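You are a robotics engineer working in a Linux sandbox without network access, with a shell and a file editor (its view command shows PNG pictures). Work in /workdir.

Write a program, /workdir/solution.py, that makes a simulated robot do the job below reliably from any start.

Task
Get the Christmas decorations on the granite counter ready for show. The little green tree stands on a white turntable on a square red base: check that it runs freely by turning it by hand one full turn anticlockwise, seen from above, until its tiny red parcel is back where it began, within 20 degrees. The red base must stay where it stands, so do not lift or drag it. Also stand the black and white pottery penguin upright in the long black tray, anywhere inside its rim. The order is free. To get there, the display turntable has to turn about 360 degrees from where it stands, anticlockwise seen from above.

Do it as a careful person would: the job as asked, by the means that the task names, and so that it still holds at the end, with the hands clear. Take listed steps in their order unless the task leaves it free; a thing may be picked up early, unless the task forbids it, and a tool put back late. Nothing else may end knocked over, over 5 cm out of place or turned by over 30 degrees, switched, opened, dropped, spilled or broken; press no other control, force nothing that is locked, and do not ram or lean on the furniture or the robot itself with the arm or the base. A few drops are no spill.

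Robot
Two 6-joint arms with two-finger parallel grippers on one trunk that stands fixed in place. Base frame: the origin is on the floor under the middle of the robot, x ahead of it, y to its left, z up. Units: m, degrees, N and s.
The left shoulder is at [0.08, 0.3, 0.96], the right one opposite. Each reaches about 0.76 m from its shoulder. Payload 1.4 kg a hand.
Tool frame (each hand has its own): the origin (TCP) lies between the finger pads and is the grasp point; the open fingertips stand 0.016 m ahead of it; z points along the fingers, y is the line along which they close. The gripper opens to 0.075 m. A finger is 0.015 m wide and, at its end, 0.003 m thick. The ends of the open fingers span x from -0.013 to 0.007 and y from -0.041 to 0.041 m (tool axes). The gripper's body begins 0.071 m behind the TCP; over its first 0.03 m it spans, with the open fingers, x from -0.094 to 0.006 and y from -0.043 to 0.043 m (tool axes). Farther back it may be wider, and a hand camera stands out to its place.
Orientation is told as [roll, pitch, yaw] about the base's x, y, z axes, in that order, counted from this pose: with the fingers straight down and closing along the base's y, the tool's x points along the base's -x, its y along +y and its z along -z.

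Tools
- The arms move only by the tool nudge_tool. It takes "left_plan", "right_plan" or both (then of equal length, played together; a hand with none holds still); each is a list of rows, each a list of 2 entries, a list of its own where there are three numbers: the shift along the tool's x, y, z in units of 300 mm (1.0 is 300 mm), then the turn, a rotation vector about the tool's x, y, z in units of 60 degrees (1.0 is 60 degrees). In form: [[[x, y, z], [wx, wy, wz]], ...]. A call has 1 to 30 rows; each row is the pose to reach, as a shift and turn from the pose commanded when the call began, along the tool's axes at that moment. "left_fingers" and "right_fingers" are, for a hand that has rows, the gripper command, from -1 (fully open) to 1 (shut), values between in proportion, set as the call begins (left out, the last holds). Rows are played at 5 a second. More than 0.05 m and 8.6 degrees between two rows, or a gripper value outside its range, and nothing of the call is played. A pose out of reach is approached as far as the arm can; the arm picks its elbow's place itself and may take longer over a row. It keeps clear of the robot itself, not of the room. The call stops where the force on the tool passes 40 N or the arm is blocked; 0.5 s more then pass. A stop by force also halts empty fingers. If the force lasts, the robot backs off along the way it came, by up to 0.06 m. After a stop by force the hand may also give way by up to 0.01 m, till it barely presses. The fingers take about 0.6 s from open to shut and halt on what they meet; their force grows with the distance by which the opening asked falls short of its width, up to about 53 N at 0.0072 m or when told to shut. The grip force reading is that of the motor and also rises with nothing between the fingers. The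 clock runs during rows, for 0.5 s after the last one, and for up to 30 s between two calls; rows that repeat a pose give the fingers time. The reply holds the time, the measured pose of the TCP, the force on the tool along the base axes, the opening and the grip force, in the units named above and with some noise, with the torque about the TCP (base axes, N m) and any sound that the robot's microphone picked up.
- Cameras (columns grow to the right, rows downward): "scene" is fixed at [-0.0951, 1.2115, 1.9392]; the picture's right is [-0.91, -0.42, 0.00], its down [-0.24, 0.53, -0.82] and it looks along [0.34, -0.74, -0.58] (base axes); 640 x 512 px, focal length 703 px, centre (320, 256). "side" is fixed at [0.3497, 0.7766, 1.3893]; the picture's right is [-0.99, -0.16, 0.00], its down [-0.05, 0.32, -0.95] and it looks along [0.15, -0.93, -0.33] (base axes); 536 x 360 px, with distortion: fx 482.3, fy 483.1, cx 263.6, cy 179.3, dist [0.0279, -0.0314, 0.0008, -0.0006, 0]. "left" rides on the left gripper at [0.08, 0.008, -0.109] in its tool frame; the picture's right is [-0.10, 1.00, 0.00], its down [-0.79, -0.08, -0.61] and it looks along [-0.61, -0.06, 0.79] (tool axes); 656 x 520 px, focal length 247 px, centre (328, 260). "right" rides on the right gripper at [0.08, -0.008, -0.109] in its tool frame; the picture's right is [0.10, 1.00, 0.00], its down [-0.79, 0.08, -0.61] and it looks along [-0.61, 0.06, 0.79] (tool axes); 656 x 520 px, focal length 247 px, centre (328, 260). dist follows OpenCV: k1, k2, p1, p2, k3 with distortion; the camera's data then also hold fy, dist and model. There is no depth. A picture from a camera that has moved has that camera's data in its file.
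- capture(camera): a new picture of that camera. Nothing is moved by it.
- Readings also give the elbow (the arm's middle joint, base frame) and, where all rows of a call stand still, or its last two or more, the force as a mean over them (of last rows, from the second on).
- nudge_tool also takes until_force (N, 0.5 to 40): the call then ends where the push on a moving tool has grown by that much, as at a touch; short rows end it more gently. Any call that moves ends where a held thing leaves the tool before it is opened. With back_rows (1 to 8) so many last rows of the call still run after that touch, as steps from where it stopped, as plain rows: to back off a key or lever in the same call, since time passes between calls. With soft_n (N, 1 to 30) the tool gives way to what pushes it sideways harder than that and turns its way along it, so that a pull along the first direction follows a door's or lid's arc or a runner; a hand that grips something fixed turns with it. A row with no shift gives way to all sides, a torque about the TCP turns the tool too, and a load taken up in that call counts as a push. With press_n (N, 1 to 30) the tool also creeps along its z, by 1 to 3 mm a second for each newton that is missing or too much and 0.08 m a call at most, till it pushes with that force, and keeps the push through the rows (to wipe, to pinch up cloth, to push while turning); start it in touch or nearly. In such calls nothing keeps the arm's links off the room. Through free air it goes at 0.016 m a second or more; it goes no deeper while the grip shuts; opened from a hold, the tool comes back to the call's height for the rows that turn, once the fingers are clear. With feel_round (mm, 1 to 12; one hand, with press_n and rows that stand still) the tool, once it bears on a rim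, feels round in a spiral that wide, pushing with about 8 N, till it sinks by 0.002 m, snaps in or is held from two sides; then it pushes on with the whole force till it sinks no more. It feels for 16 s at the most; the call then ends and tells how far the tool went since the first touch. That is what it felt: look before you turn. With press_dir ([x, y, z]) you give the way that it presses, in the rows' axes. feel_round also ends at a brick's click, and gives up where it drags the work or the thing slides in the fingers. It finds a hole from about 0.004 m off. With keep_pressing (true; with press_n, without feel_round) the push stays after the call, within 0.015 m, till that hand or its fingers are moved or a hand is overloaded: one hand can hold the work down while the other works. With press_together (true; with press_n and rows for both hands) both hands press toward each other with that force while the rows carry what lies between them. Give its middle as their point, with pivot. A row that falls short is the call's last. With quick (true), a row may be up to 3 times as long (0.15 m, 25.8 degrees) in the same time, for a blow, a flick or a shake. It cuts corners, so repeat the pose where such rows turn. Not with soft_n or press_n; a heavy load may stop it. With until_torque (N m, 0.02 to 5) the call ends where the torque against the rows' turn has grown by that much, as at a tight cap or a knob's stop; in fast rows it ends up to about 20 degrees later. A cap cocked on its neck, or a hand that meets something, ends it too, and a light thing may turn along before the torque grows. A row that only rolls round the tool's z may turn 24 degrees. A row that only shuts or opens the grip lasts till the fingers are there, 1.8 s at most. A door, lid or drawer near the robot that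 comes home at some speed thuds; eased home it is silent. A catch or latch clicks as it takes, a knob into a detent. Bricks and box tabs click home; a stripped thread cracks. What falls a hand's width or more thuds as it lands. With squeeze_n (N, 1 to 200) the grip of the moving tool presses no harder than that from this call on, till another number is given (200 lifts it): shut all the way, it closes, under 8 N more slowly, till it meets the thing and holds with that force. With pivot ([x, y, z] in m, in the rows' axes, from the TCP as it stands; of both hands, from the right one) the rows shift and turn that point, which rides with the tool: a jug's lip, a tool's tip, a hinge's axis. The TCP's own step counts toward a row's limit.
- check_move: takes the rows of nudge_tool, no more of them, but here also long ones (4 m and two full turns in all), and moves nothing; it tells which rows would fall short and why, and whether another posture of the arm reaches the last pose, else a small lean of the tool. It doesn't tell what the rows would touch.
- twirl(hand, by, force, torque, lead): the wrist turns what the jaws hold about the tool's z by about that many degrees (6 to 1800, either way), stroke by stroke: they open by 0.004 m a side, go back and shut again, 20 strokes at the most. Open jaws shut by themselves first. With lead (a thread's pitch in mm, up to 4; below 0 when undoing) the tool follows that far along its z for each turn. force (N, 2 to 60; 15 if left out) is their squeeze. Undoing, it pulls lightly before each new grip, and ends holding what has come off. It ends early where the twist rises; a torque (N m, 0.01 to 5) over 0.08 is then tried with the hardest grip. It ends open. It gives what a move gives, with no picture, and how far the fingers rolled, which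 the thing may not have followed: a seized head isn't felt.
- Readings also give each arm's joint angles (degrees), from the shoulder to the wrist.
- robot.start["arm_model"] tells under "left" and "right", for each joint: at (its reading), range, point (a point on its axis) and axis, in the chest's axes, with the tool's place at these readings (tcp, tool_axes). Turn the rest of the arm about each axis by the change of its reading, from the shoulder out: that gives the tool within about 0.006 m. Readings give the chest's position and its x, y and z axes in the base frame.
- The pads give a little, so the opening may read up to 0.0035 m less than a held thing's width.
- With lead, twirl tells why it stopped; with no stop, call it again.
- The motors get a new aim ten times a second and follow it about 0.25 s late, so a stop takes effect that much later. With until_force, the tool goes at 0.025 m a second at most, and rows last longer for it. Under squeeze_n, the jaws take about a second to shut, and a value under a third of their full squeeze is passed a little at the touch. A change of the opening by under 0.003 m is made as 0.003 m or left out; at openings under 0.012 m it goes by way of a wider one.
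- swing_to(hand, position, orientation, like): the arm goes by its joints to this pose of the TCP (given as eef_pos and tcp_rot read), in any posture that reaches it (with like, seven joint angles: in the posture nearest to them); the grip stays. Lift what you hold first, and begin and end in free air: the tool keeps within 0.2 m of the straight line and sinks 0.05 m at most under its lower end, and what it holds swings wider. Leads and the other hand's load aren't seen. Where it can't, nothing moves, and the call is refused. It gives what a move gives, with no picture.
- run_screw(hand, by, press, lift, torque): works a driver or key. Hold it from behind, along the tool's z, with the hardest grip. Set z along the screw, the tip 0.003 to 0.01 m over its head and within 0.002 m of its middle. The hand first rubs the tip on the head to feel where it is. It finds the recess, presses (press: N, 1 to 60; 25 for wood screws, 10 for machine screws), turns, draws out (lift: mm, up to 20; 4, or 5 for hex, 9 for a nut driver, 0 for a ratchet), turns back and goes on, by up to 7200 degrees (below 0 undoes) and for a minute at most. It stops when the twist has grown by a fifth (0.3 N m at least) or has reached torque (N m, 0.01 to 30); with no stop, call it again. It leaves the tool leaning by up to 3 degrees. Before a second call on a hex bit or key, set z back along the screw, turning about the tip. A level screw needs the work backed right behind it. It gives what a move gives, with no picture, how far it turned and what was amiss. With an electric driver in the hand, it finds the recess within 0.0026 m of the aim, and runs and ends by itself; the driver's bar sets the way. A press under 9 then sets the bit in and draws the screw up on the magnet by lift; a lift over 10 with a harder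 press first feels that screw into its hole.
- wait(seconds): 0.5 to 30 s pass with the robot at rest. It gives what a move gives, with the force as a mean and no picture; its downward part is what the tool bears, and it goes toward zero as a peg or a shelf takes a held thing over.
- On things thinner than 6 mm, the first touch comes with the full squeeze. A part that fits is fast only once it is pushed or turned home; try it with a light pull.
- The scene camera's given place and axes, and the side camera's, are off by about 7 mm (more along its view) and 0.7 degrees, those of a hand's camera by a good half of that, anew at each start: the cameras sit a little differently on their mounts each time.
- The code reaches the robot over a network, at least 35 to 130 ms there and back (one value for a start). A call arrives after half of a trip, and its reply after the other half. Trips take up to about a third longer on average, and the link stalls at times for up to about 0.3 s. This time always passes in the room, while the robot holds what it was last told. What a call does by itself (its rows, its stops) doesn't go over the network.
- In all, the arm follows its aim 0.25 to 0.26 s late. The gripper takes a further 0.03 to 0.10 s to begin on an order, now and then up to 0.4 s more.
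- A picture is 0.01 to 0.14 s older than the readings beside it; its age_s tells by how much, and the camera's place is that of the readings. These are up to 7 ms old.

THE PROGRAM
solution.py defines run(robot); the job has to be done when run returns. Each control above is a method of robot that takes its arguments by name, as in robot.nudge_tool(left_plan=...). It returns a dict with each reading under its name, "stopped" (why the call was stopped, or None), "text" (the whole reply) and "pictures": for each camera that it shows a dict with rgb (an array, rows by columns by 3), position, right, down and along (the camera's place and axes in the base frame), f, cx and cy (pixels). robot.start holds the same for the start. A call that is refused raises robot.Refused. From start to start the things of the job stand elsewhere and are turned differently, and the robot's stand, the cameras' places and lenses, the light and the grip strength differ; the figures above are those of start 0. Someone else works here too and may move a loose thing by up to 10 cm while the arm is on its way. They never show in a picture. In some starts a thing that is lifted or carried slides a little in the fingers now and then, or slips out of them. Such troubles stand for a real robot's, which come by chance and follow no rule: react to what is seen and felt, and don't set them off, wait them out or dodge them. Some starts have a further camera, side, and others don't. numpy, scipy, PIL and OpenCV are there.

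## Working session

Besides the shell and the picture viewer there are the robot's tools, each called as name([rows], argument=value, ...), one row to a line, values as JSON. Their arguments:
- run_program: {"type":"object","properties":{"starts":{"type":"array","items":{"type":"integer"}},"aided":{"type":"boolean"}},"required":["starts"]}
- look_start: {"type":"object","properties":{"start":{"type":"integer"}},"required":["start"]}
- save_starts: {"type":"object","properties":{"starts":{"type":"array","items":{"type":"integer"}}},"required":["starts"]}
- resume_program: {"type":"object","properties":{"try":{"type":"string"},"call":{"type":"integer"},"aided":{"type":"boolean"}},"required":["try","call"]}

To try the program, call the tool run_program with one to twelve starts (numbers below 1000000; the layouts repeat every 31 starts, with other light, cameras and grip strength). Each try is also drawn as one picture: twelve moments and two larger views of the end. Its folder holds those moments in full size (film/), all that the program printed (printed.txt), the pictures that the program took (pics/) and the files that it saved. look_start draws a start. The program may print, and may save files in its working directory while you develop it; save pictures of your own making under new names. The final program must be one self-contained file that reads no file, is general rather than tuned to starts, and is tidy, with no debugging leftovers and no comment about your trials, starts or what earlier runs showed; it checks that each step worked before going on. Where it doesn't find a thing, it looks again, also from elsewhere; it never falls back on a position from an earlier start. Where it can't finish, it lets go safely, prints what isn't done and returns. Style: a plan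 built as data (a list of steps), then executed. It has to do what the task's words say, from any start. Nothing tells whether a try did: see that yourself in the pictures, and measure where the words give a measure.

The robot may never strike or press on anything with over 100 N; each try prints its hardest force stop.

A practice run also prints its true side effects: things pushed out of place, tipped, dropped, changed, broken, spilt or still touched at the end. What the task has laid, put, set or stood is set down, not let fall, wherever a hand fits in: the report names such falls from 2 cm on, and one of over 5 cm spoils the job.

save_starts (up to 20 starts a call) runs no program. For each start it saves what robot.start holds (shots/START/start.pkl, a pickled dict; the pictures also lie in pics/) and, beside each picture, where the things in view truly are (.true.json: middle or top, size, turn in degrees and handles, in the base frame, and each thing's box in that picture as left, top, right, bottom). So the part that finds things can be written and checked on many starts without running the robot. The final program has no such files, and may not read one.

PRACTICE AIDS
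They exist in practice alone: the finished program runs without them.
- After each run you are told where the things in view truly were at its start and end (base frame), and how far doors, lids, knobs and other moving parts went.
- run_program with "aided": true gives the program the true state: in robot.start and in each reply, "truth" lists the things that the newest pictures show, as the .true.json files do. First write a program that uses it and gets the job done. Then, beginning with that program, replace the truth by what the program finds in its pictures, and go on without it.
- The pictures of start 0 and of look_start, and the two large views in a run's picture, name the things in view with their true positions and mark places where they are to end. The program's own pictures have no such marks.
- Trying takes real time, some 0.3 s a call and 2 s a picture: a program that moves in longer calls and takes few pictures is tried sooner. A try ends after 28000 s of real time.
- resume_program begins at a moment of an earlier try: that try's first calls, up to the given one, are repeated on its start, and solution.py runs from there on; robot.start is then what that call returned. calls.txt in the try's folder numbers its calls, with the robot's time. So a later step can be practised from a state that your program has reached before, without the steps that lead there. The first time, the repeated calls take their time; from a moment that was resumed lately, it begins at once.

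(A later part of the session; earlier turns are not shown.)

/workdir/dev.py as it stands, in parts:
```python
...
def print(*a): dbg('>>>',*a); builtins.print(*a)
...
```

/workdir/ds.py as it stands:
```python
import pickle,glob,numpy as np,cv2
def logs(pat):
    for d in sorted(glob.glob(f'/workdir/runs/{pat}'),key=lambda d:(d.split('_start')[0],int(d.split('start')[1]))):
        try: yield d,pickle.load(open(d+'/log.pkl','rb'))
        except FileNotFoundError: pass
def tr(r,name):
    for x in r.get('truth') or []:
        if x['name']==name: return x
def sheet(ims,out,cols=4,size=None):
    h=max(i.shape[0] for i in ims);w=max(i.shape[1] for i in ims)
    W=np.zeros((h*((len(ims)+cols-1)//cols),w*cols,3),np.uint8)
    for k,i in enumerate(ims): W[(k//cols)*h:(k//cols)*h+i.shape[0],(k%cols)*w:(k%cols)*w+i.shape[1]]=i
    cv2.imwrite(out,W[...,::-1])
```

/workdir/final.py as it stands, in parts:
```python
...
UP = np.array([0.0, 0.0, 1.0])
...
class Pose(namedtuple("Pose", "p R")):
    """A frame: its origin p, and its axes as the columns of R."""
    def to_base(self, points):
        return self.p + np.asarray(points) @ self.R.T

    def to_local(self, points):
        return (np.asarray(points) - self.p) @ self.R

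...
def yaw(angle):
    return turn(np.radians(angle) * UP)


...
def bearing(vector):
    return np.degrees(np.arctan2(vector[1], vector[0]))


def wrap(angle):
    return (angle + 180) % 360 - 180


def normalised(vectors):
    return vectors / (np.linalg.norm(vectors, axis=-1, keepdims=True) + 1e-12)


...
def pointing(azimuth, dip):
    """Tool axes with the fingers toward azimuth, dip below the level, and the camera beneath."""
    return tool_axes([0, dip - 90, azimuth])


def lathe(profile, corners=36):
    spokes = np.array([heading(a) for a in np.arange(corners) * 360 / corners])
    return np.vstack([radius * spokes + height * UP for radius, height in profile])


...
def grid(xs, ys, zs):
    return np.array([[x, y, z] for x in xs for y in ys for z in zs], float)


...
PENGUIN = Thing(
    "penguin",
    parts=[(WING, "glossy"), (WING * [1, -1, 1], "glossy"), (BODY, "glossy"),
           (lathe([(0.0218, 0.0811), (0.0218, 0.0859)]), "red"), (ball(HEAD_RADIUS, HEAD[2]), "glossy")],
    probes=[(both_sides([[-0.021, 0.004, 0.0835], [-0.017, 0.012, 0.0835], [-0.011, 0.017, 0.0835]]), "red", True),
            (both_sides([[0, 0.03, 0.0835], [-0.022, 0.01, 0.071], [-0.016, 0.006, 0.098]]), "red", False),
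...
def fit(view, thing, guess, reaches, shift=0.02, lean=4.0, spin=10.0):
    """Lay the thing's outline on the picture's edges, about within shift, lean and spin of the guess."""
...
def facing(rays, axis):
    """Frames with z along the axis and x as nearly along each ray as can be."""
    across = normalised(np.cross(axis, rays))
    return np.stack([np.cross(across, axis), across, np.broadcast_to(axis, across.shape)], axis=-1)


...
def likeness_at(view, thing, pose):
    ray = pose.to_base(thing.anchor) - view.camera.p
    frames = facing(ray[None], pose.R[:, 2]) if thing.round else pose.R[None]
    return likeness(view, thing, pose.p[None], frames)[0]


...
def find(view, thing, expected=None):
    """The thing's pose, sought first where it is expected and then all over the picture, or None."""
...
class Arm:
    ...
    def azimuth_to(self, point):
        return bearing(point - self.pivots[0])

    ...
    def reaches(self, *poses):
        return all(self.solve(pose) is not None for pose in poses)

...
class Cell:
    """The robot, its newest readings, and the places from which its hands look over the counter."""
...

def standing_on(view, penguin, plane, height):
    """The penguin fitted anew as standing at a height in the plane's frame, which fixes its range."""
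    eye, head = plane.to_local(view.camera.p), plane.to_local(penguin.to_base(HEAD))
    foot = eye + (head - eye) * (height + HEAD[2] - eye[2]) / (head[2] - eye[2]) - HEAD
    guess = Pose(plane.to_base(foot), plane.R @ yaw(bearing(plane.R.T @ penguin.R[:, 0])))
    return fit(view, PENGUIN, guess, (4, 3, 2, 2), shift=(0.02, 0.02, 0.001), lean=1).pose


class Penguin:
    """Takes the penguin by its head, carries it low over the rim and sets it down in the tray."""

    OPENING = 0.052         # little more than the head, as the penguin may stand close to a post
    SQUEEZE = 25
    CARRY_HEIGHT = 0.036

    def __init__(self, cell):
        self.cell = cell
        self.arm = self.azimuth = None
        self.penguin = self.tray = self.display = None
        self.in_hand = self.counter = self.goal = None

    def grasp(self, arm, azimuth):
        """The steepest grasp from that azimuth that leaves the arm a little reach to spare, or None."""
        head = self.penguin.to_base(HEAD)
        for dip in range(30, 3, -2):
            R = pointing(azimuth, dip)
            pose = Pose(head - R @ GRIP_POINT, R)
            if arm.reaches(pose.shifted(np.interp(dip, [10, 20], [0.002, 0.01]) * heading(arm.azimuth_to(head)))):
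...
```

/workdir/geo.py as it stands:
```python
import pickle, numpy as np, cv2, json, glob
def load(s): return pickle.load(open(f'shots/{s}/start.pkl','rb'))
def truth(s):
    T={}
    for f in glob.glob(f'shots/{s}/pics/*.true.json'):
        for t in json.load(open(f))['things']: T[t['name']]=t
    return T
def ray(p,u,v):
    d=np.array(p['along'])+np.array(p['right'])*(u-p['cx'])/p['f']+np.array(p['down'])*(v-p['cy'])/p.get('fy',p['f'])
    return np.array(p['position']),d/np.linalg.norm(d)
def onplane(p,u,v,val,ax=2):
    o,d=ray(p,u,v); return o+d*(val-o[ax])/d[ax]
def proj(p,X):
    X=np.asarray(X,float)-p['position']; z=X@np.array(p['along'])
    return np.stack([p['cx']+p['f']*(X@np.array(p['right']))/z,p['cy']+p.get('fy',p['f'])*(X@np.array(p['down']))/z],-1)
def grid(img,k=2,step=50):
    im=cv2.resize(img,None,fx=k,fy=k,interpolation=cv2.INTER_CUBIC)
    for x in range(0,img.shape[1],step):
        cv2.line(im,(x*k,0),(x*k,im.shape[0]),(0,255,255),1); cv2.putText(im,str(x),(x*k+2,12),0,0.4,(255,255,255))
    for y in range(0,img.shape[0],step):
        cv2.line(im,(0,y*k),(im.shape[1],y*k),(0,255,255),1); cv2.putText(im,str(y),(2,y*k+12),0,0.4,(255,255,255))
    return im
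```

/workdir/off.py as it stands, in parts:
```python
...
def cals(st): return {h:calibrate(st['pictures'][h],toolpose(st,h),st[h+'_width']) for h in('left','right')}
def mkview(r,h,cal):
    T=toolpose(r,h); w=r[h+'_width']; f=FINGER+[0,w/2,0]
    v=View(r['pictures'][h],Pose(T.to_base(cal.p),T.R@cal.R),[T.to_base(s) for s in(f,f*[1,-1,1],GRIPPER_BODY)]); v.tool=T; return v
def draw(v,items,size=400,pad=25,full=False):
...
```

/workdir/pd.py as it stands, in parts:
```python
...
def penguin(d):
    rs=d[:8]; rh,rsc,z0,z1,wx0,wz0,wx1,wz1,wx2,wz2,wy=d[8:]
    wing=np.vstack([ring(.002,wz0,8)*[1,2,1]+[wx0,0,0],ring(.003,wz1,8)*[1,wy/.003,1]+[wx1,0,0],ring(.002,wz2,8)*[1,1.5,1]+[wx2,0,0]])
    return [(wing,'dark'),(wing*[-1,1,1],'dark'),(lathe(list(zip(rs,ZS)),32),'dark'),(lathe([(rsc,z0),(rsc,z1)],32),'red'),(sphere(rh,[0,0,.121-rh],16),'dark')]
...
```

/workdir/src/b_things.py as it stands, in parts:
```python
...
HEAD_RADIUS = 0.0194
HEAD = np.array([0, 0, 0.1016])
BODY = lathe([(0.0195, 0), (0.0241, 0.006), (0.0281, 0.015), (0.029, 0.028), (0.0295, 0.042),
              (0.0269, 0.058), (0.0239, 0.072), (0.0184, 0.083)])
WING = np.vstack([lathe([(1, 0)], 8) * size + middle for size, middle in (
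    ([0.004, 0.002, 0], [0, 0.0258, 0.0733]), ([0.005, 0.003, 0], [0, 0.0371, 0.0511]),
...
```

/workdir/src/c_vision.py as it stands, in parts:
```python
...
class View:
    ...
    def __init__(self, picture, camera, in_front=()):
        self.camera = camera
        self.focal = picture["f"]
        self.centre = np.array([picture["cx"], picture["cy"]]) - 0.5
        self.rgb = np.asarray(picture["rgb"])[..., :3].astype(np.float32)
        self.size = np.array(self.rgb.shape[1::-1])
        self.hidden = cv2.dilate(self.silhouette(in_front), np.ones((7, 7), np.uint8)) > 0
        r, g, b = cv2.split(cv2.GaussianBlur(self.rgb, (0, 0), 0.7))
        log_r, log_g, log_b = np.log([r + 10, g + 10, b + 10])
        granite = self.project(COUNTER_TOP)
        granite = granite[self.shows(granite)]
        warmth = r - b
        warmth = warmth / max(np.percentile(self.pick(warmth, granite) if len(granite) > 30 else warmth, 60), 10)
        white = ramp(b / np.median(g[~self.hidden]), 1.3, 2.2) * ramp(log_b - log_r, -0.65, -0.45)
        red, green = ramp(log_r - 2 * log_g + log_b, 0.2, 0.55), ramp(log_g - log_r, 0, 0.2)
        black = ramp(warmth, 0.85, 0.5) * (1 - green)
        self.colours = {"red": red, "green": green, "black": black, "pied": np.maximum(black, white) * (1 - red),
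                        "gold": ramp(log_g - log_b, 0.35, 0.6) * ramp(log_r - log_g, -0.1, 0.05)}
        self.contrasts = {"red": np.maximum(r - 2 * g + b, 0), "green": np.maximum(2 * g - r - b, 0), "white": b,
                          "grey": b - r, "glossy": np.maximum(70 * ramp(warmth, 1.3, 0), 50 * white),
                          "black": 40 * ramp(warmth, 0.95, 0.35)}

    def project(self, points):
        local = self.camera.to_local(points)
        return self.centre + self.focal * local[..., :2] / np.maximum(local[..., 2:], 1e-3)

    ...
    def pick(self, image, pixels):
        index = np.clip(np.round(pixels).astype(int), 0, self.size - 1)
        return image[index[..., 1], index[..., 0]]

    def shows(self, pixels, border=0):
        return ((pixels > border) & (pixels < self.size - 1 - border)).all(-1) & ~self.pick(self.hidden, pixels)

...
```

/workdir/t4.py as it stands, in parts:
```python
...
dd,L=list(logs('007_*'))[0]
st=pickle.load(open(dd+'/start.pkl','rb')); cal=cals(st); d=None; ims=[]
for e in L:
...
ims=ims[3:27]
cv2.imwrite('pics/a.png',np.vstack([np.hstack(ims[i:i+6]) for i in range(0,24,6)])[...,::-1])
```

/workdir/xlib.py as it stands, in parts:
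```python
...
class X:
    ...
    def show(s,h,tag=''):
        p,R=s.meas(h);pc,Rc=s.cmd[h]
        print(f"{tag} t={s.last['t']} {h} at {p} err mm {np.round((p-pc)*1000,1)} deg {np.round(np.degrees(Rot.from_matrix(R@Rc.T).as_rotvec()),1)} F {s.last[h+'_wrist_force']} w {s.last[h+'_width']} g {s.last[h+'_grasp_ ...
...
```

```bash
cd /workdir && cat > t5.py <<'EOF'
from geo import load,truth
import numpy as np
exec(open('final.py').read())
np.set_printoptions(precision=3,suppress=True,linewidth=170)
class Rb: pass
r=Rb(); r.start=load(0); cell=Cell(r)
print(cell.left.pivots, cell.left.rest_tool.to_local(cell.left.pivots))
for s in range(31):
    T=truth(s); d=np.r_[T['turning tree display']['centre'][:2],.934]; p=np.r_[T['pottery penguin']['centre'][:2],.934]; t=np.array(T['long black tray']['centre'])
    a=cell.left; out=[]
    for dip in (35,30):
        ok=[az for az in range(-80,81,4) if a.reaches(Pose(d+[0.01,0,.13],pointing(az,dip)))]
        out.append((min(ok),max(ok)))
    md=[]
    for arm in (cell.right,cell.left):
        az=arm.azimuth_to(p)
        md.append([round(az)]+[max([dip for dip in range(-4,50,1) if arm.reaches(Pose(p+[0,0,.1016+up]-.003*pointing(az,dip)[:,2],pointing(az,dip-pit)))] or [-9]) for up,pit in((0,0),(.055,4))])
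    print(s,d[:2],round(a.azimuth_to(d)),out,'pen',p[:2],T['pottery penguin']['yaw'],'tray',t[:2],T['long black tray']['yaw'],md)
EOF
python t5.py
```

```text
[[0.06  0.3   0.919]
 [0.08  0.3   0.96 ]
 [0.116 0.3   1.222]
 [0.349 0.299 1.126]
 [0.389 0.299 1.052]
 [0.35  0.299 1.017]] [[ 0.246 -0.001 -0.035]
 [ 0.226 -0.001 -0.076]
 [ 0.189 -0.002 -0.337]
 [-0.044 -0.    -0.24 ]
 [-0.083  0.    -0.166]
 [-0.044 -0.    -0.131]]
0 [0.55  0.168] -15 [(-72, 44), (-76, 48)] pen [ 0.682 -0.059] 82.0 tray [ 0.546 -0.133] 88.0 [[21, 30, 27], [-30, 17, 14]]
1 [0.55 0.27] -3 [(-64, 56), (-68, 60)] pen [ 0.648 -0.027] -120.0 tray [ 0.55  -0.045] -90.0 [[25, 34, 31], [-29, 29, 26]]
2 [0.55  0.203] -11 [(-72, 48), (-72, 52)] pen [ 0.675 -0.042] -90.0 tray [ 0.55  -0.112] -90.0 [[23, 30, 27], [-29, 21, 18]]
3 [0.55  0.302] 0 [(-60, 60), (-64, 64)] pen [0.669 0.001] -107.0 tray [ 0.55  -0.013] -90.0 [[26, 27, 24], [-26, 27, 25]]
4 [0.55  0.286] -2 [(-64, 60), (-64, 64)] pen [0.675 0.027] 74.0 tray [ 0.55  -0.029] -90.0 [[28, 23, 20], [-24, 29, 26]]
5 [0.55  0.258] -5 [(-64, 56), (-68, 60)] pen [ 0.683 -0.006] -171.0 tray [ 0.55  -0.057] -90.0 [[25, 25, 22], [-26, 24, 21]]
6 [0.55  0.268] -4 [(-64, 56), (-68, 60)] pen [0.678 0.005] -160.0 tray [ 0.55  -0.047] -90.0 [[26, 25, 22], [-26, 26, 23]]
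7 [0.6  0.08] -22 [(-56, 12), (-64, 20)] pen [ 0.727 -0.164] -98.0 tray [ 0.6   -0.235] -90.0 [[12, 27, 24], [-35, -9, -9]]
8 [0.55  0.241] -7 [(-68, 52), (-68, 56)] pen [ 0.686 -0.092] 51.0 tray [ 0.545 -0.044] -92.0 [[18, 31, 29], [-32, 11, 8]]
9 [0.55  0.153] -17 [(-72, 40), (-76, 44)] pen [ 0.686 -0.08 ] -147.0 tray [ 0.55  -0.162] -90.0 [[19, 31, 28], [-31, 13, 10]]
10 [0.55  0.269] -4 [(-64, 56), (-68, 60)] pen [ 0.686 -0.007] 142.0 tray [ 0.545 -0.06 ] -94.0 [[25, 24, 21], [-26, 23, 20]]
11 [0.55 0.07] -25 [(-72, 24), (-80, 28)] pen [ 0.673 -0.154] -163.0 tray [ 0.55  -0.245] -90.0 [[13, 38, 35], [-37, 1, -4]]
12 [0.55  0.091] -23 [(-72, 28), (-80, 32)] pen [ 0.685 -0.123] -77.0 tray [ 0.55  -0.224] -90.0 [[16, 34, 31], [-34, 5, 1]]
13 [0.6  0.29] -1 [(-48, 48), (-56, 52)] pen [0.721 0.054] -89.0 tray [ 0.588 -0.1  ] 89.0 [[28, 7, 3], [-20, 21, 18]]
14 [0.55  0.328] 3 [(-56, 64), (-60, 68)] pen [0.686 0.021] 72.0 tray [0.541 0.051] 94.0 [[27, 21, 18], [-24, 26, 23]]
15 [0.55  0.322] 3 [(-60, 64), (-60, 68)] pen [ 0.678 -0.039] -47.0 tray [0.55  0.007] -90.0 [[23, 29, 26], [-29, 21, 18]]
16 [0.55  0.272] -3 [(-64, 56), (-68, 60)] pen [0.668 0.09 ] -9.0 tray [ 0.55  -0.043] -90.0 [[33, 16, 13], [-19, 35, 32]]
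17 [0.55  0.178] -14 [(-72, 44), (-76, 48)] pen [ 0.648 -0.118] -120.0 tray [ 0.55  -0.137] -90.0 [[17, 41, 37], [-35, 16, 13]]
18 [0.55  0.277] -3 [(-64, 60), (-68, 60)] pen [ 0.68  -0.033] 149.0 tray [ 0.55  -0.038] -90.0 [[23, 28, 25], [-28, 21, 18]]
19 [0.55  0.215] -10 [(-68, 52), (-72, 52)] pen [ 0.677 -0.034] -122.0 tray [ 0.55 -0.1 ] -90.0 [[23, 29, 26], [-28, 22, 19]]
20 [0.55  0.105] -22 [(-72, 32), (-76, 36)] pen [ 0.689 -0.13 ] 46.0 tray [ 0.55 -0.21] -90.0 [[15, 33, 30], [-34, 2, -3]]
21 [0.6   0.154] -15 [(-56, 28), (-64, 32)] pen [ 0.729 -0.127] 21.0 tray [ 0.6   -0.161] -90.0 [[15, 24, 22], [-33, -9, -9]]
22 [0.55  0.258] -5 [(-64, 56), (-68, 60)] pen [ 0.668 -0.05 ] -100.0 tray [ 0.55  -0.057] -90.0 [[22, 32, 29], [-30, 22, 19]]
23 [0.55  0.123] -20 [(-72, 36), (-76, 40)] pen [ 0.688 -0.072] 92.0 tray [ 0.55  -0.192] -90.0 [[20, 30, 27], [-31, 14, 11]]
24 [0.58 0.18] -13 [(-64, 36), (-68, 44)] pen [ 0.708 -0.114] -166.0 tray [ 0.58  -0.135] -90.0 [[16, 28, 25], [-33, -2, -9]]
25 [0.6   0.157] -15 [(-56, 28), (-64, 36)] pen [ 0.739 -0.152] 169.0 tray [ 0.6   -0.158] -90.0 [[12, 23, 21], [-34, -9, -9]]
26 [0.6   0.332] 3 [(-44, 52), (-48, 56)] pen [ 0.738 -0.011] -157.0 tray [0.59  0.008] -89.0 [[23, 11, 8], [-25, 8, 5]]
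27 [0.55  0.271] -3 [(-64, 56), (-68, 60)] pen [0.655 0.019] 91.0 tray [ 0.55  -0.044] -90.0 [[28, 28, 25], [-25, 32, 29]]
28 [0.55  0.289] -1 [(-64, 60), (-64, 64)] pen [0.676 0.068] 120.0 tray [ 0.55  -0.026] -90.0 [[31, 17, 15], [-21, 32, 29]]
29 [0.55  0.237] -7 [(-68, 52), (-72, 56)] pen [ 0.648 -0.06 ] -120.0 tray [ 0.55  -0.078] -90.0 [[22, 37, 34], [-31, 25, 22]]
30 [0.55  0.233] -8 [(-68, 52), (-72, 56)] pen [ 0.67  -0.129] 80.0 tray [ 0.55  -0.082] -90.0 [[16, 37, 34], [-35, 8, 5]]
```

```bash
cd /workdir && cat > t6.py <<'EOF'
from off import *
ims=[]
for dd,L in logs(sys.argv[1]):
    st=pickle.load(open(dd+'/start.pkl','rb')); cal=cals(st); p=None
    for e in L:
        if not any(k in e[0] for k in sys.argv[2].split(',')): continue
        v=mkview(e[2],e[1],cal[e[1]]); q=find(v,PENGUIN,p)
        if q is not None: p=q
        im=draw(v,[(PENGUIN,q)],size=320)
        cv2.putText(im,f"{dd[-7:]} {e[3]} "+('' if q is None else f"q{fit(v,PENGUIN,q,(2,)).quality:.2f} l{likeness_at(v,PENGUIN,q):.2f}"),(3,14),0,.5,(255,255,255))
        ims.append(im)
sheet(ims[:24],'pics/a.png',6)
EOF
python t6.py '006_*' reach,grip,lift,carry
```

```text
(no output)
```

View /workdir/pics/a.png

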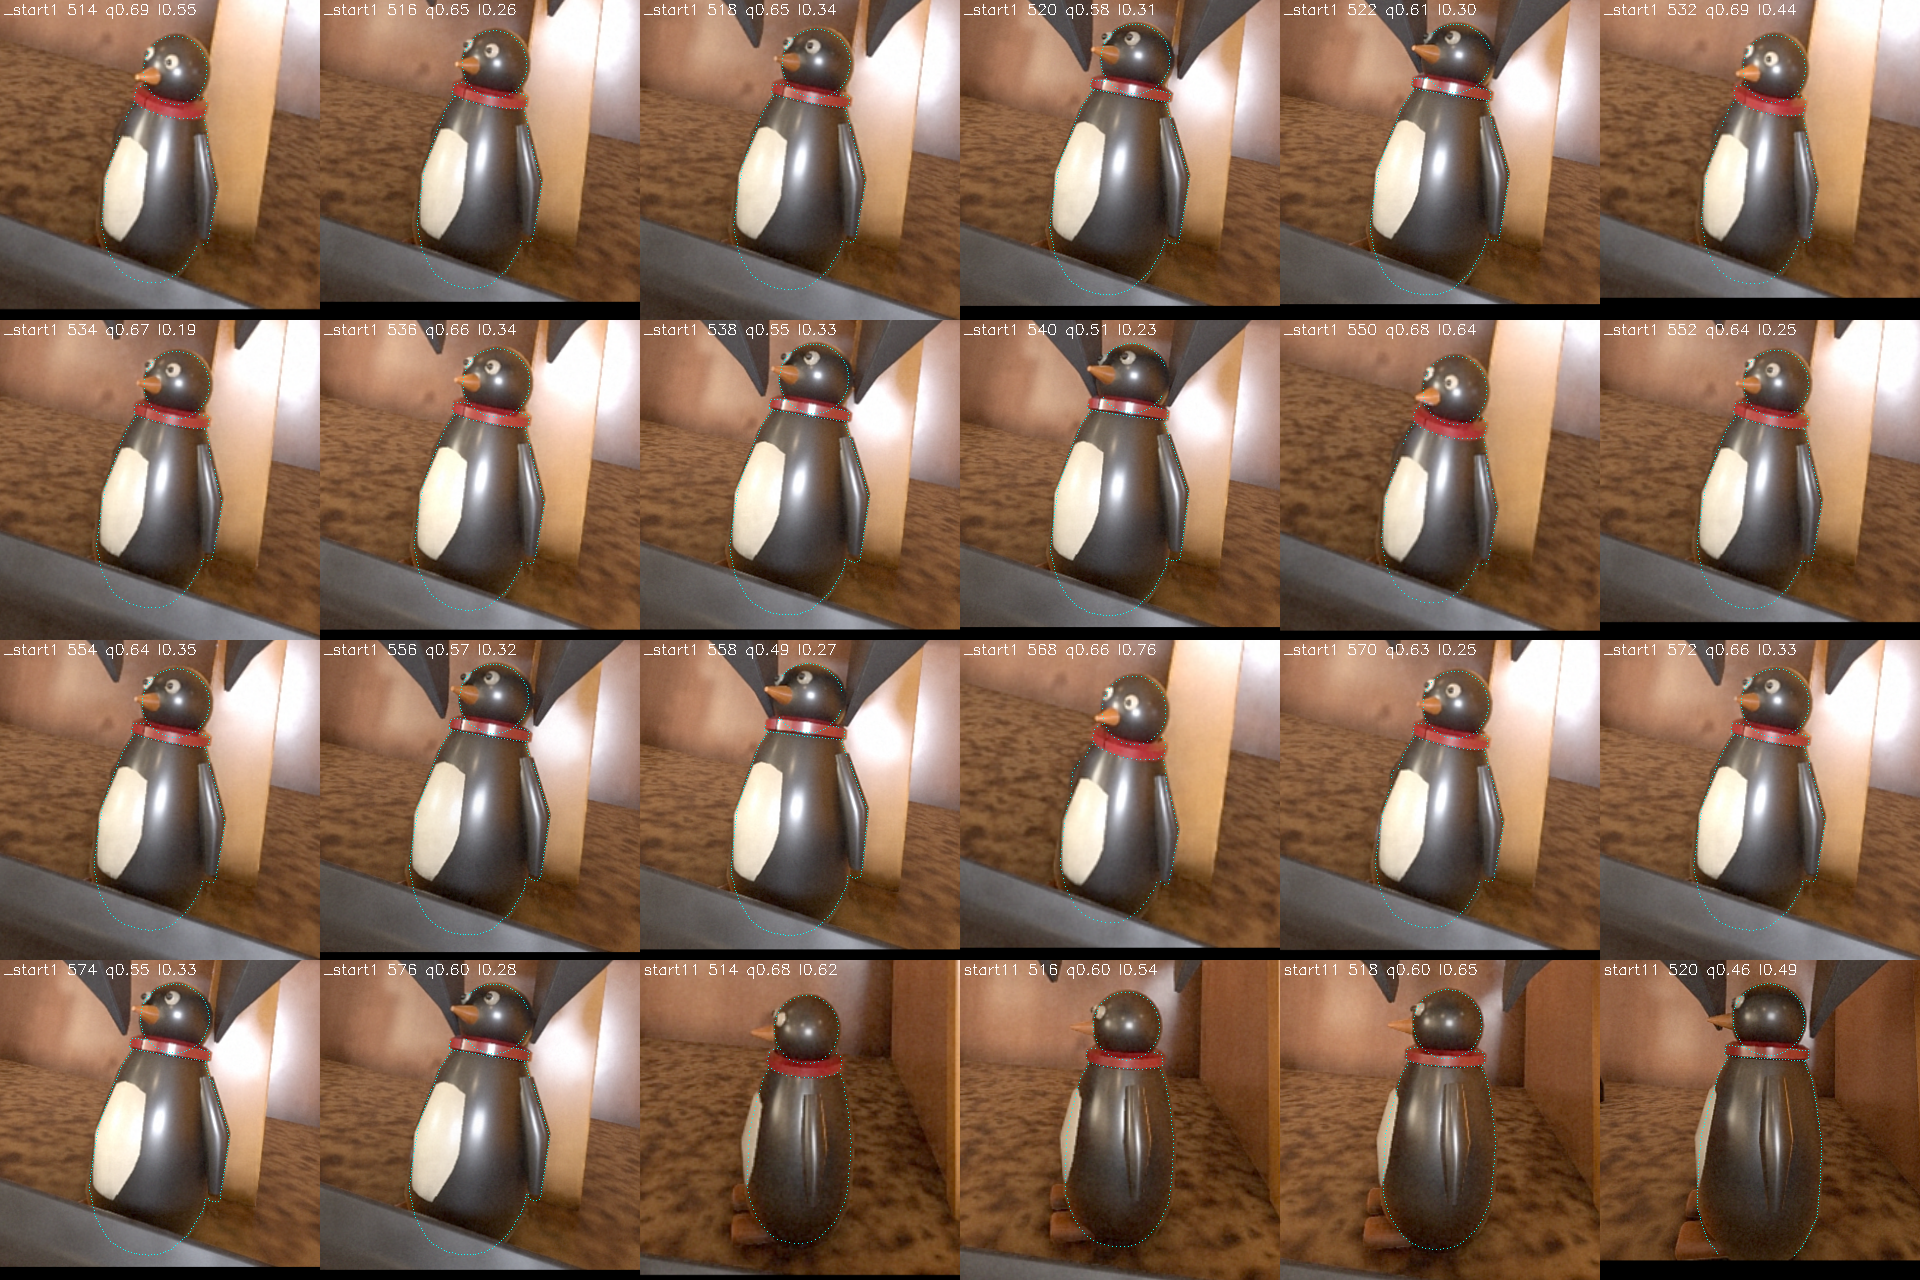

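```bash
cd /workdir && cp -r src src_v1 && python - <<'EOF'
import re
p='src/c_vision.py'; s=open(p).read()
s=s.replace('''self.colours = {"red": red, "green": green, "black": black, "pied": np.maximum(black, white) * (1 - red),
                        "gold"''','''self.colours = {"red": red, "green": green, "black": black, "white": white,
                        "pied": np.maximum(black, white) * (1 - red),
                        "gold"''')
s=s.rstrip('\n')+'''


def standing_on(view, penguin, plane, height):
    """The penguin fitted anew as standing at a height in the plane's frame, which fixes its range."""
    eye, head = plane.to_local(view.camera.p), plane.to_local(penguin.to_base(HEAD))
    foot = eye + (head - eye) * (height + HEAD[2] - eye[2]) / (head[2] - eye[2]) - HEAD
    guess = Pose(plane.to_base(foot), plane.R @ yaw(bearing(plane.R.T @ penguin.R[:, 0])))
    return fit(view, PENGUIN, guess, (4, 3, 2, 2), shift=(0.02, 0.02, 0.001), lean=1).pose


def beak_direction(view, penguin):
    """The way that the penguin faces, from its white belly; away from the camera if that doesn't show."""
    angles = np.arange(0, 360, 5)
    ring = lathe([(1, 0)], len(angles))
    skin = 0.029 * ring[:, None] + np.linspace(0.025, 0.05, 6)[:, None] * UP
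    sight = normalised(penguin.to_local(view.camera.p) * [1, 1, 0] - 0.029 * ring)
    pixels = view.project(penguin.to_base(skin))
    white = ((2 * view.pick(view.colours["white"], pixels) - 1) * view.shows(pixels)).mean(1)
    evidence = white * np.maximum((sight * ring).sum(1), 0)
    score = (np.abs(wrap(angles[:, None] - angles)) <= BELLY_ANGLE) @ evidence
    if score.max() < 0.05:
        return normalised((penguin.p - view.camera.p) * [1, 1, 0])
    return penguin.R @ ring[np.argmax(score)]


'''
open(p,'w').write(s)
p='src/b_things.py'; s=open(p).read()
s=s.replace("HEAD = np.array([0, 0, 0.1016])\n","HEAD = np.array([0, 0, 0.1016])\nBEAK_REACH = 0.033      # from the middle of the head\nBELLY_ANGLE = 36        # to either side of the beak\n")
open(p,'w').write(s)
EOF
cat > t7.py <<'EOF'
from off import *
for pat in ('004_*','006_*'):
  for dd,L in logs(pat):
    st=pickle.load(open(dd+'/start.pkl','rb')); cal=cals(st); o=[]
    if pat[2]=='6': L=[e for e in L if 'survey' in e[0] or 'reach' in e[0]][:6]
    for e in L:
        v=mkview(e[2],e[1],cal[e[1]]); p=find(v,PENGUIN); T=tr(e[2],'pottery penguin')
        if p is None or T is None: continue
        rel=wrap(T['yaw']-90-bearing(v.camera.p-p.p))
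        b=beak_direction(v,p); o.append(f"{e[1][0]} d{np.linalg.norm(p.p-v.camera.p):.2f} rel{rel:.0f} err{wrap(bearing(b)-T['yaw']+90):.0f}")
    print(dd[-7:],' | '.join(o))
EOF
python t7.py
```

```text
_start1 l d0.58 rel6 err10 | r d0.53 rel-55 err-14 | l d0.52 rel13 err11 | l d0.49 rel14 err9 | l d0.47 rel15 err10 | l d0.40 rel4 err23 | l d0.53 rel23 err16 | l d0.64 rel8 err9 | r d0.41 rel-58 err-9 | r d0.30 rel-59 err-10 | r d0.23 rel-60 err-9
_start3 l d0.57 rel17 err7 | r d0.56 rel-42 err-18 | l d0.52 rel26 err5 | l d0.50 rel27 err6 | l d0.47 rel28 err9 | l d0.54 rel36 err9 | l d0.60 rel19 err11 | r d0.41 rel-44 err-8 | r d0.31 rel-46 err-9 | r d0.24 rel-48 err-9
_start5 l d0.75 rel-49 err-20 | r d0.55 rel-106 err-74 | l d0.53 rel-42 err-15 | l d0.56 rel-42 err-27 | l d0.56 rel-41 err-13 | l d0.44 rel-52 err-19 | l d0.75 rel-32 err-35 | l d0.64 rel-47 err-133 | r d0.40 rel-107 err-73 | r d0.29 rel-107 err-73 | r d0.23 rel-107 err-73
_start7 l d0.71 rel35 err13 | r d0.56 rel-14 err-11 | l d0.53 rel38 err13 | l d0.52 rel38 err11 | l d0.49 rel38 err19 | l d0.43 rel28 err7 | l d0.76 rel49 err23 | r d0.41 rel-20 err-8 | r d0.30 rel-21 err-8 | r d0.23 rel-21 err-8
_start8 l d0.63 rel-179 err-1 | r d0.53 rel124 err56 | l d0.56 rel-174 err-6 | l d0.53 rel-173 err-7 | l d0.52 rel-172 err-8 | l d0.58 rel-164 err-97 | l d0.67 rel-178 err-2 | r d0.40 rel122 err58 | r d0.29 rel122 err58 | r d0.22 rel122 err58
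start11 l d0.67 rel-31 err-149 | r d0.50 rel-81 err-8 | l d0.74 rel-28 err-40 | l d0.66 rel-28 err-43 | l d0.69 rel-27 err-58 | l d0.44 rel-41 err-139 | r d0.40 rel-87 err-8 | r d0.29 rel-87 err-16 | r d0.23 rel-87 err-20
start13 r d0.63 rel-30 err-8 | l d0.49 rel37 err9 | l d0.45 rel37 err9 | l d0.45 rel38 err17 | l d0.38 rel27 err11 | l d0.50 rel48 err4 | l d0.63 rel29 err12 | r d0.63 rel-30 err-8 | r d0.31 rel-27 err-11 | r d0.22 rel-8 err10
start14 l d0.57 rel-166 err-14 | r d0.56 rel133 err47 | l d0.52 rel-156 err-24 | l d0.50 rel-156 err-24 | l d0.48 rel-155 err-25 | l d0.56 rel-147 err-111 | l d0.61 rel-164 err-16 | r d0.40 rel131 err49 | r d0.29 rel130 err50 | r d0.22 rel129 err51
start16 l d0.57 rel103 err77 | l d0.47 rel110 err70 | l d0.44 rel110 err70 | l d0.41 rel111 err69 | l d0.48 rel124 err56 | l d0.59 rel107 err73 | r d0.41 rel46 err13 | r d0.31 rel46 err19 | r d0.25 rel44 err23
start20 l d0.67 rel178 err2 | r d0.52 rel123 err57 | l d0.67 rel-179 err-1 | l d0.52 rel180 err0 | l d0.62 rel-180 err-0 | l d0.46 rel169 err11 | l d0.72 rel178 err2 | r d0.40 rel118 err62 | r d0.29 rel118 err62 | r d0.22 rel117 err63
start26 l d0.66 rel-35 err-19 | r d0.61 rel-88 err-12 | l d0.56 rel-23 err14 | l d0.54 rel-22 err20 | l d0.52 rel-21 err20 | l d0.59 rel-14 err26 | l d0.69 rel-33 err-147 | r d0.38 rel-90 err-1 | r d0.28 rel-90 err-13 | r d0.21 rel-91 err-89
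start30 l d0.66 rel-146 err-34 | r d0.51 rel160 err20 | l d0.61 rel-141 err-39 | l d0.59 rel-141 err-39 | l d0.57 rel-140 err-40 | l d0.64 rel-132 err-48 | r d0.41 rel154 err26 | r d0.30 rel153 err27 | r d0.23 rel152 err28
_start1 r d0.53 rel-55 err-14 | r d0.47 rel-46 err-14 | r d0.28 rel-39 err-12 | r d0.22 rel-39 err-12 | r d0.20 rel-39 err4
start11 r d0.49 rel-80 err-12 | r d0.49 rel-85 err-14 | r d0.27 rel-78 err-14 | r d0.23 rel-76 err-15 | r d0.20 rel-78 err-16 | r d0.15 rel-81 err-8
start16 r d0.59 rel46 err134 | l d0.48 rel84 err96 | l d0.30 rel95 err85 | r d0.57 rel53 err127 | l d0.50 rel91 err89 | l d0.26 rel95 err85
start26 r d0.64 rel-87 err-11 | r d0.63 rel-87 err-18 | r d0.64 rel-87 err-25 | r d0.68 rel-86 err-94
```

```bash
cd /workdir && cat > t8.py <<'EOF'
from off import *
ims=[]
for dd,L in logs('004_*'):
    st=pickle.load(open(dd+'/start.pkl','rb')); cal=cals(st)
    for e in L[-2:]:
        v=mkview(e[2],e[1],cal[e[1]]); p=find(v,PENGUIN)
        if p is None: continue
        c=v.project(p.to_base([0,0,.06])); h=.085*v.focal/np.linalg.norm(p.p-v.camera.p)*1.1; k=160/h
        im=cv2.warpAffine(v.rgb,np.array([[k,0,160-k*c[0]],[0,k,160-k*c[1]]]),(320,320),flags=cv2.INTER_CUBIC)
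        im=np.ascontiguousarray((255*(np.clip(im,0,255)/255)**.7).astype(np.uint8)[::-1,::-1]); cv2.putText(im,dd[-7:],(3,14),0,.5,(255,255,255)); ims.append(im)
sheet(ims[:24],'pics/a.png',6)
EOF
python t8.py
```

```text
(no output)
```

View /workdir/pics/a.png

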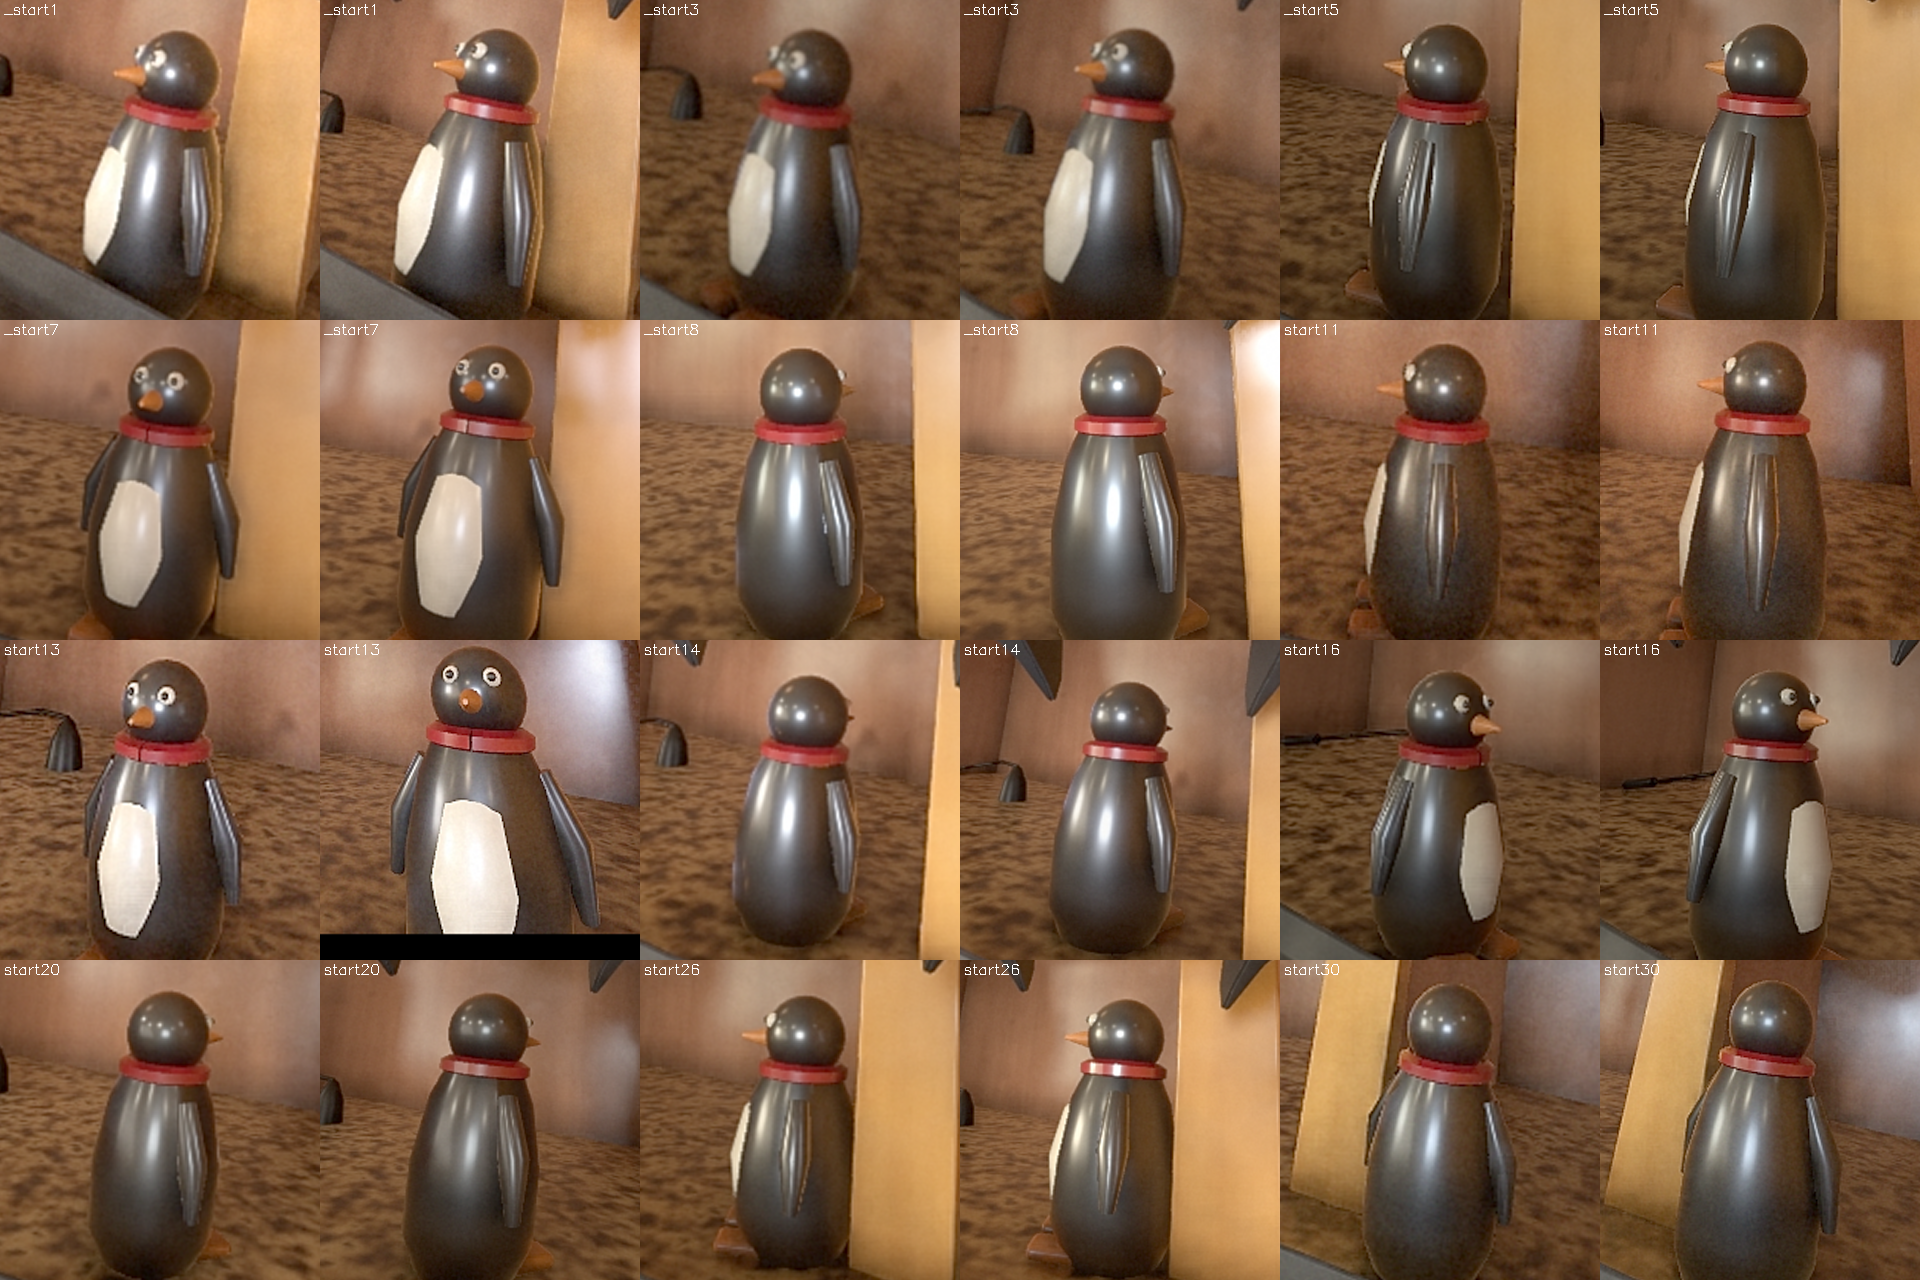

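```bash
cd /workdir && cat > t7.py <<'EOF'
from off import *
def beak(view,penguin):
    head=penguin.to_base(HEAD); frame=Pose(head,facing((head-view.camera.p)[None],penguin.R[:,2])[0])
    r,g,b=cv2.split(cv2.GaussianBlur(view.rgb,(0,0),.7)+10); tone=np.log(r/b)
    out=[]
    for side in (1,-1):
        px=view.project(frame.to_base(grid([0],side*np.array([.023,.0245,.026]),np.arange(-.010,.0061,.001))))
        c=view.pick(tone,px).reshape(3,-1).mean(0)
        bump=c[4:-4]-np.maximum(c[:-8],c[8:])
        out.append(round(float(bump.max()),2) if view.shows(px).all() else -1)
    return out
for pat in ('004_*','006_*'):
  for dd,L in logs(pat):
    st=pickle.load(open(dd+'/start.pkl','rb')); cal=cals(st); o=[]
    L=[e for e in L if 'reach' in e[0]][:3] if pat[2]=='6' else L[-3:]
    for e in L:
        v=mkview(e[2],e[1],cal[e[1]]); p=find(v,PENGUIN); T=tr(e[2],'pottery penguin')
        if p is None or T is None: continue
        rel=wrap(T['yaw']-90-bearing(v.camera.p-p.p))
        o.append(f"d{np.linalg.norm(p.p-v.camera.p):.2f} rel{rel:4.0f} {beak(v,p)}")
    print(dd[-7:],' | '.join(o))
EOF
python t7.py
```

```text
_start1 d0.41 rel -58 [0.19, 0.07] | d0.30 rel -59 [0.13, 0.01] | d0.23 rel -60 [0.29, 0.01]
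_start3 d0.41 rel -44 [0.16, 0.04] | d0.31 rel -46 [0.06, 0.02] | d0.24 rel -48 [0.28, -0.02]
_start5 d0.40 rel-107 [0.44, 0.09] | d0.29 rel-107 [0.19, 0.02] | d0.23 rel-107 [0.16, -0.02]
_start7 d0.41 rel -20 [0.08, 0.17] | d0.30 rel -21 [0.0, 0.01] | d0.23 rel -21 [-0.01, -0.04]
_start8 d0.40 rel 122 [0.02, 0.23] | d0.29 rel 122 [0.0, 0.27] | d0.22 rel 122 [-0.03, 0.6]
start11 d0.40 rel -87 [0.18, 0.23] | d0.29 rel -87 [0.07, 0.02] | d0.23 rel -87 [0.17, -0.0]
start13 d0.63 rel -30 [-1, 0.15] | d0.31 rel -27 [0.02, 0.01] | d0.22 rel  -8 [-0.03, -0.04]
start14 d0.40 rel 131 [0.0, 0.05] | d0.29 rel 130 [0.01, 0.21] | d0.22 rel 129 [0.02, 0.22]
start16 d0.41 rel  46 [0.07, 0.17] | d0.31 rel  46 [0.07, 0.03] | d0.25 rel  44 [-0.01, 0.34]
start20 d0.40 rel 118 [0.04, 0.36] | d0.29 rel 118 [-0.01, 0.68] | d0.22 rel 117 [0.0, 0.69]
start26 d0.38 rel -90 [0.24, -0.06] | d0.28 rel -90 [0.12, 0.04] | d0.21 rel -91 [0.31, 0.01]
start30 d0.41 rel 154 [0.03, 0.19] | d0.30 rel 153 [-0.01, -0.01] | d0.23 rel 152 [0.02, -0.01]
_start1 d0.28 rel -39 [-0.0, 0.01] | d0.22 rel -39 [0.03, -0.01] | d0.20 rel -39 [0.05, -0.02]
start11 d0.27 rel -78 [0.2, 0.04] | d0.23 rel -76 [0.09, -0.06] | d0.20 rel -78 [0.13, -0.04]
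start16 d0.30 rel  95 [-0.01, 0.44] | d0.26 rel  95 [-0.04, 0.36] | d0.21 rel  96 [-0.0, 0.21]
start26 
```

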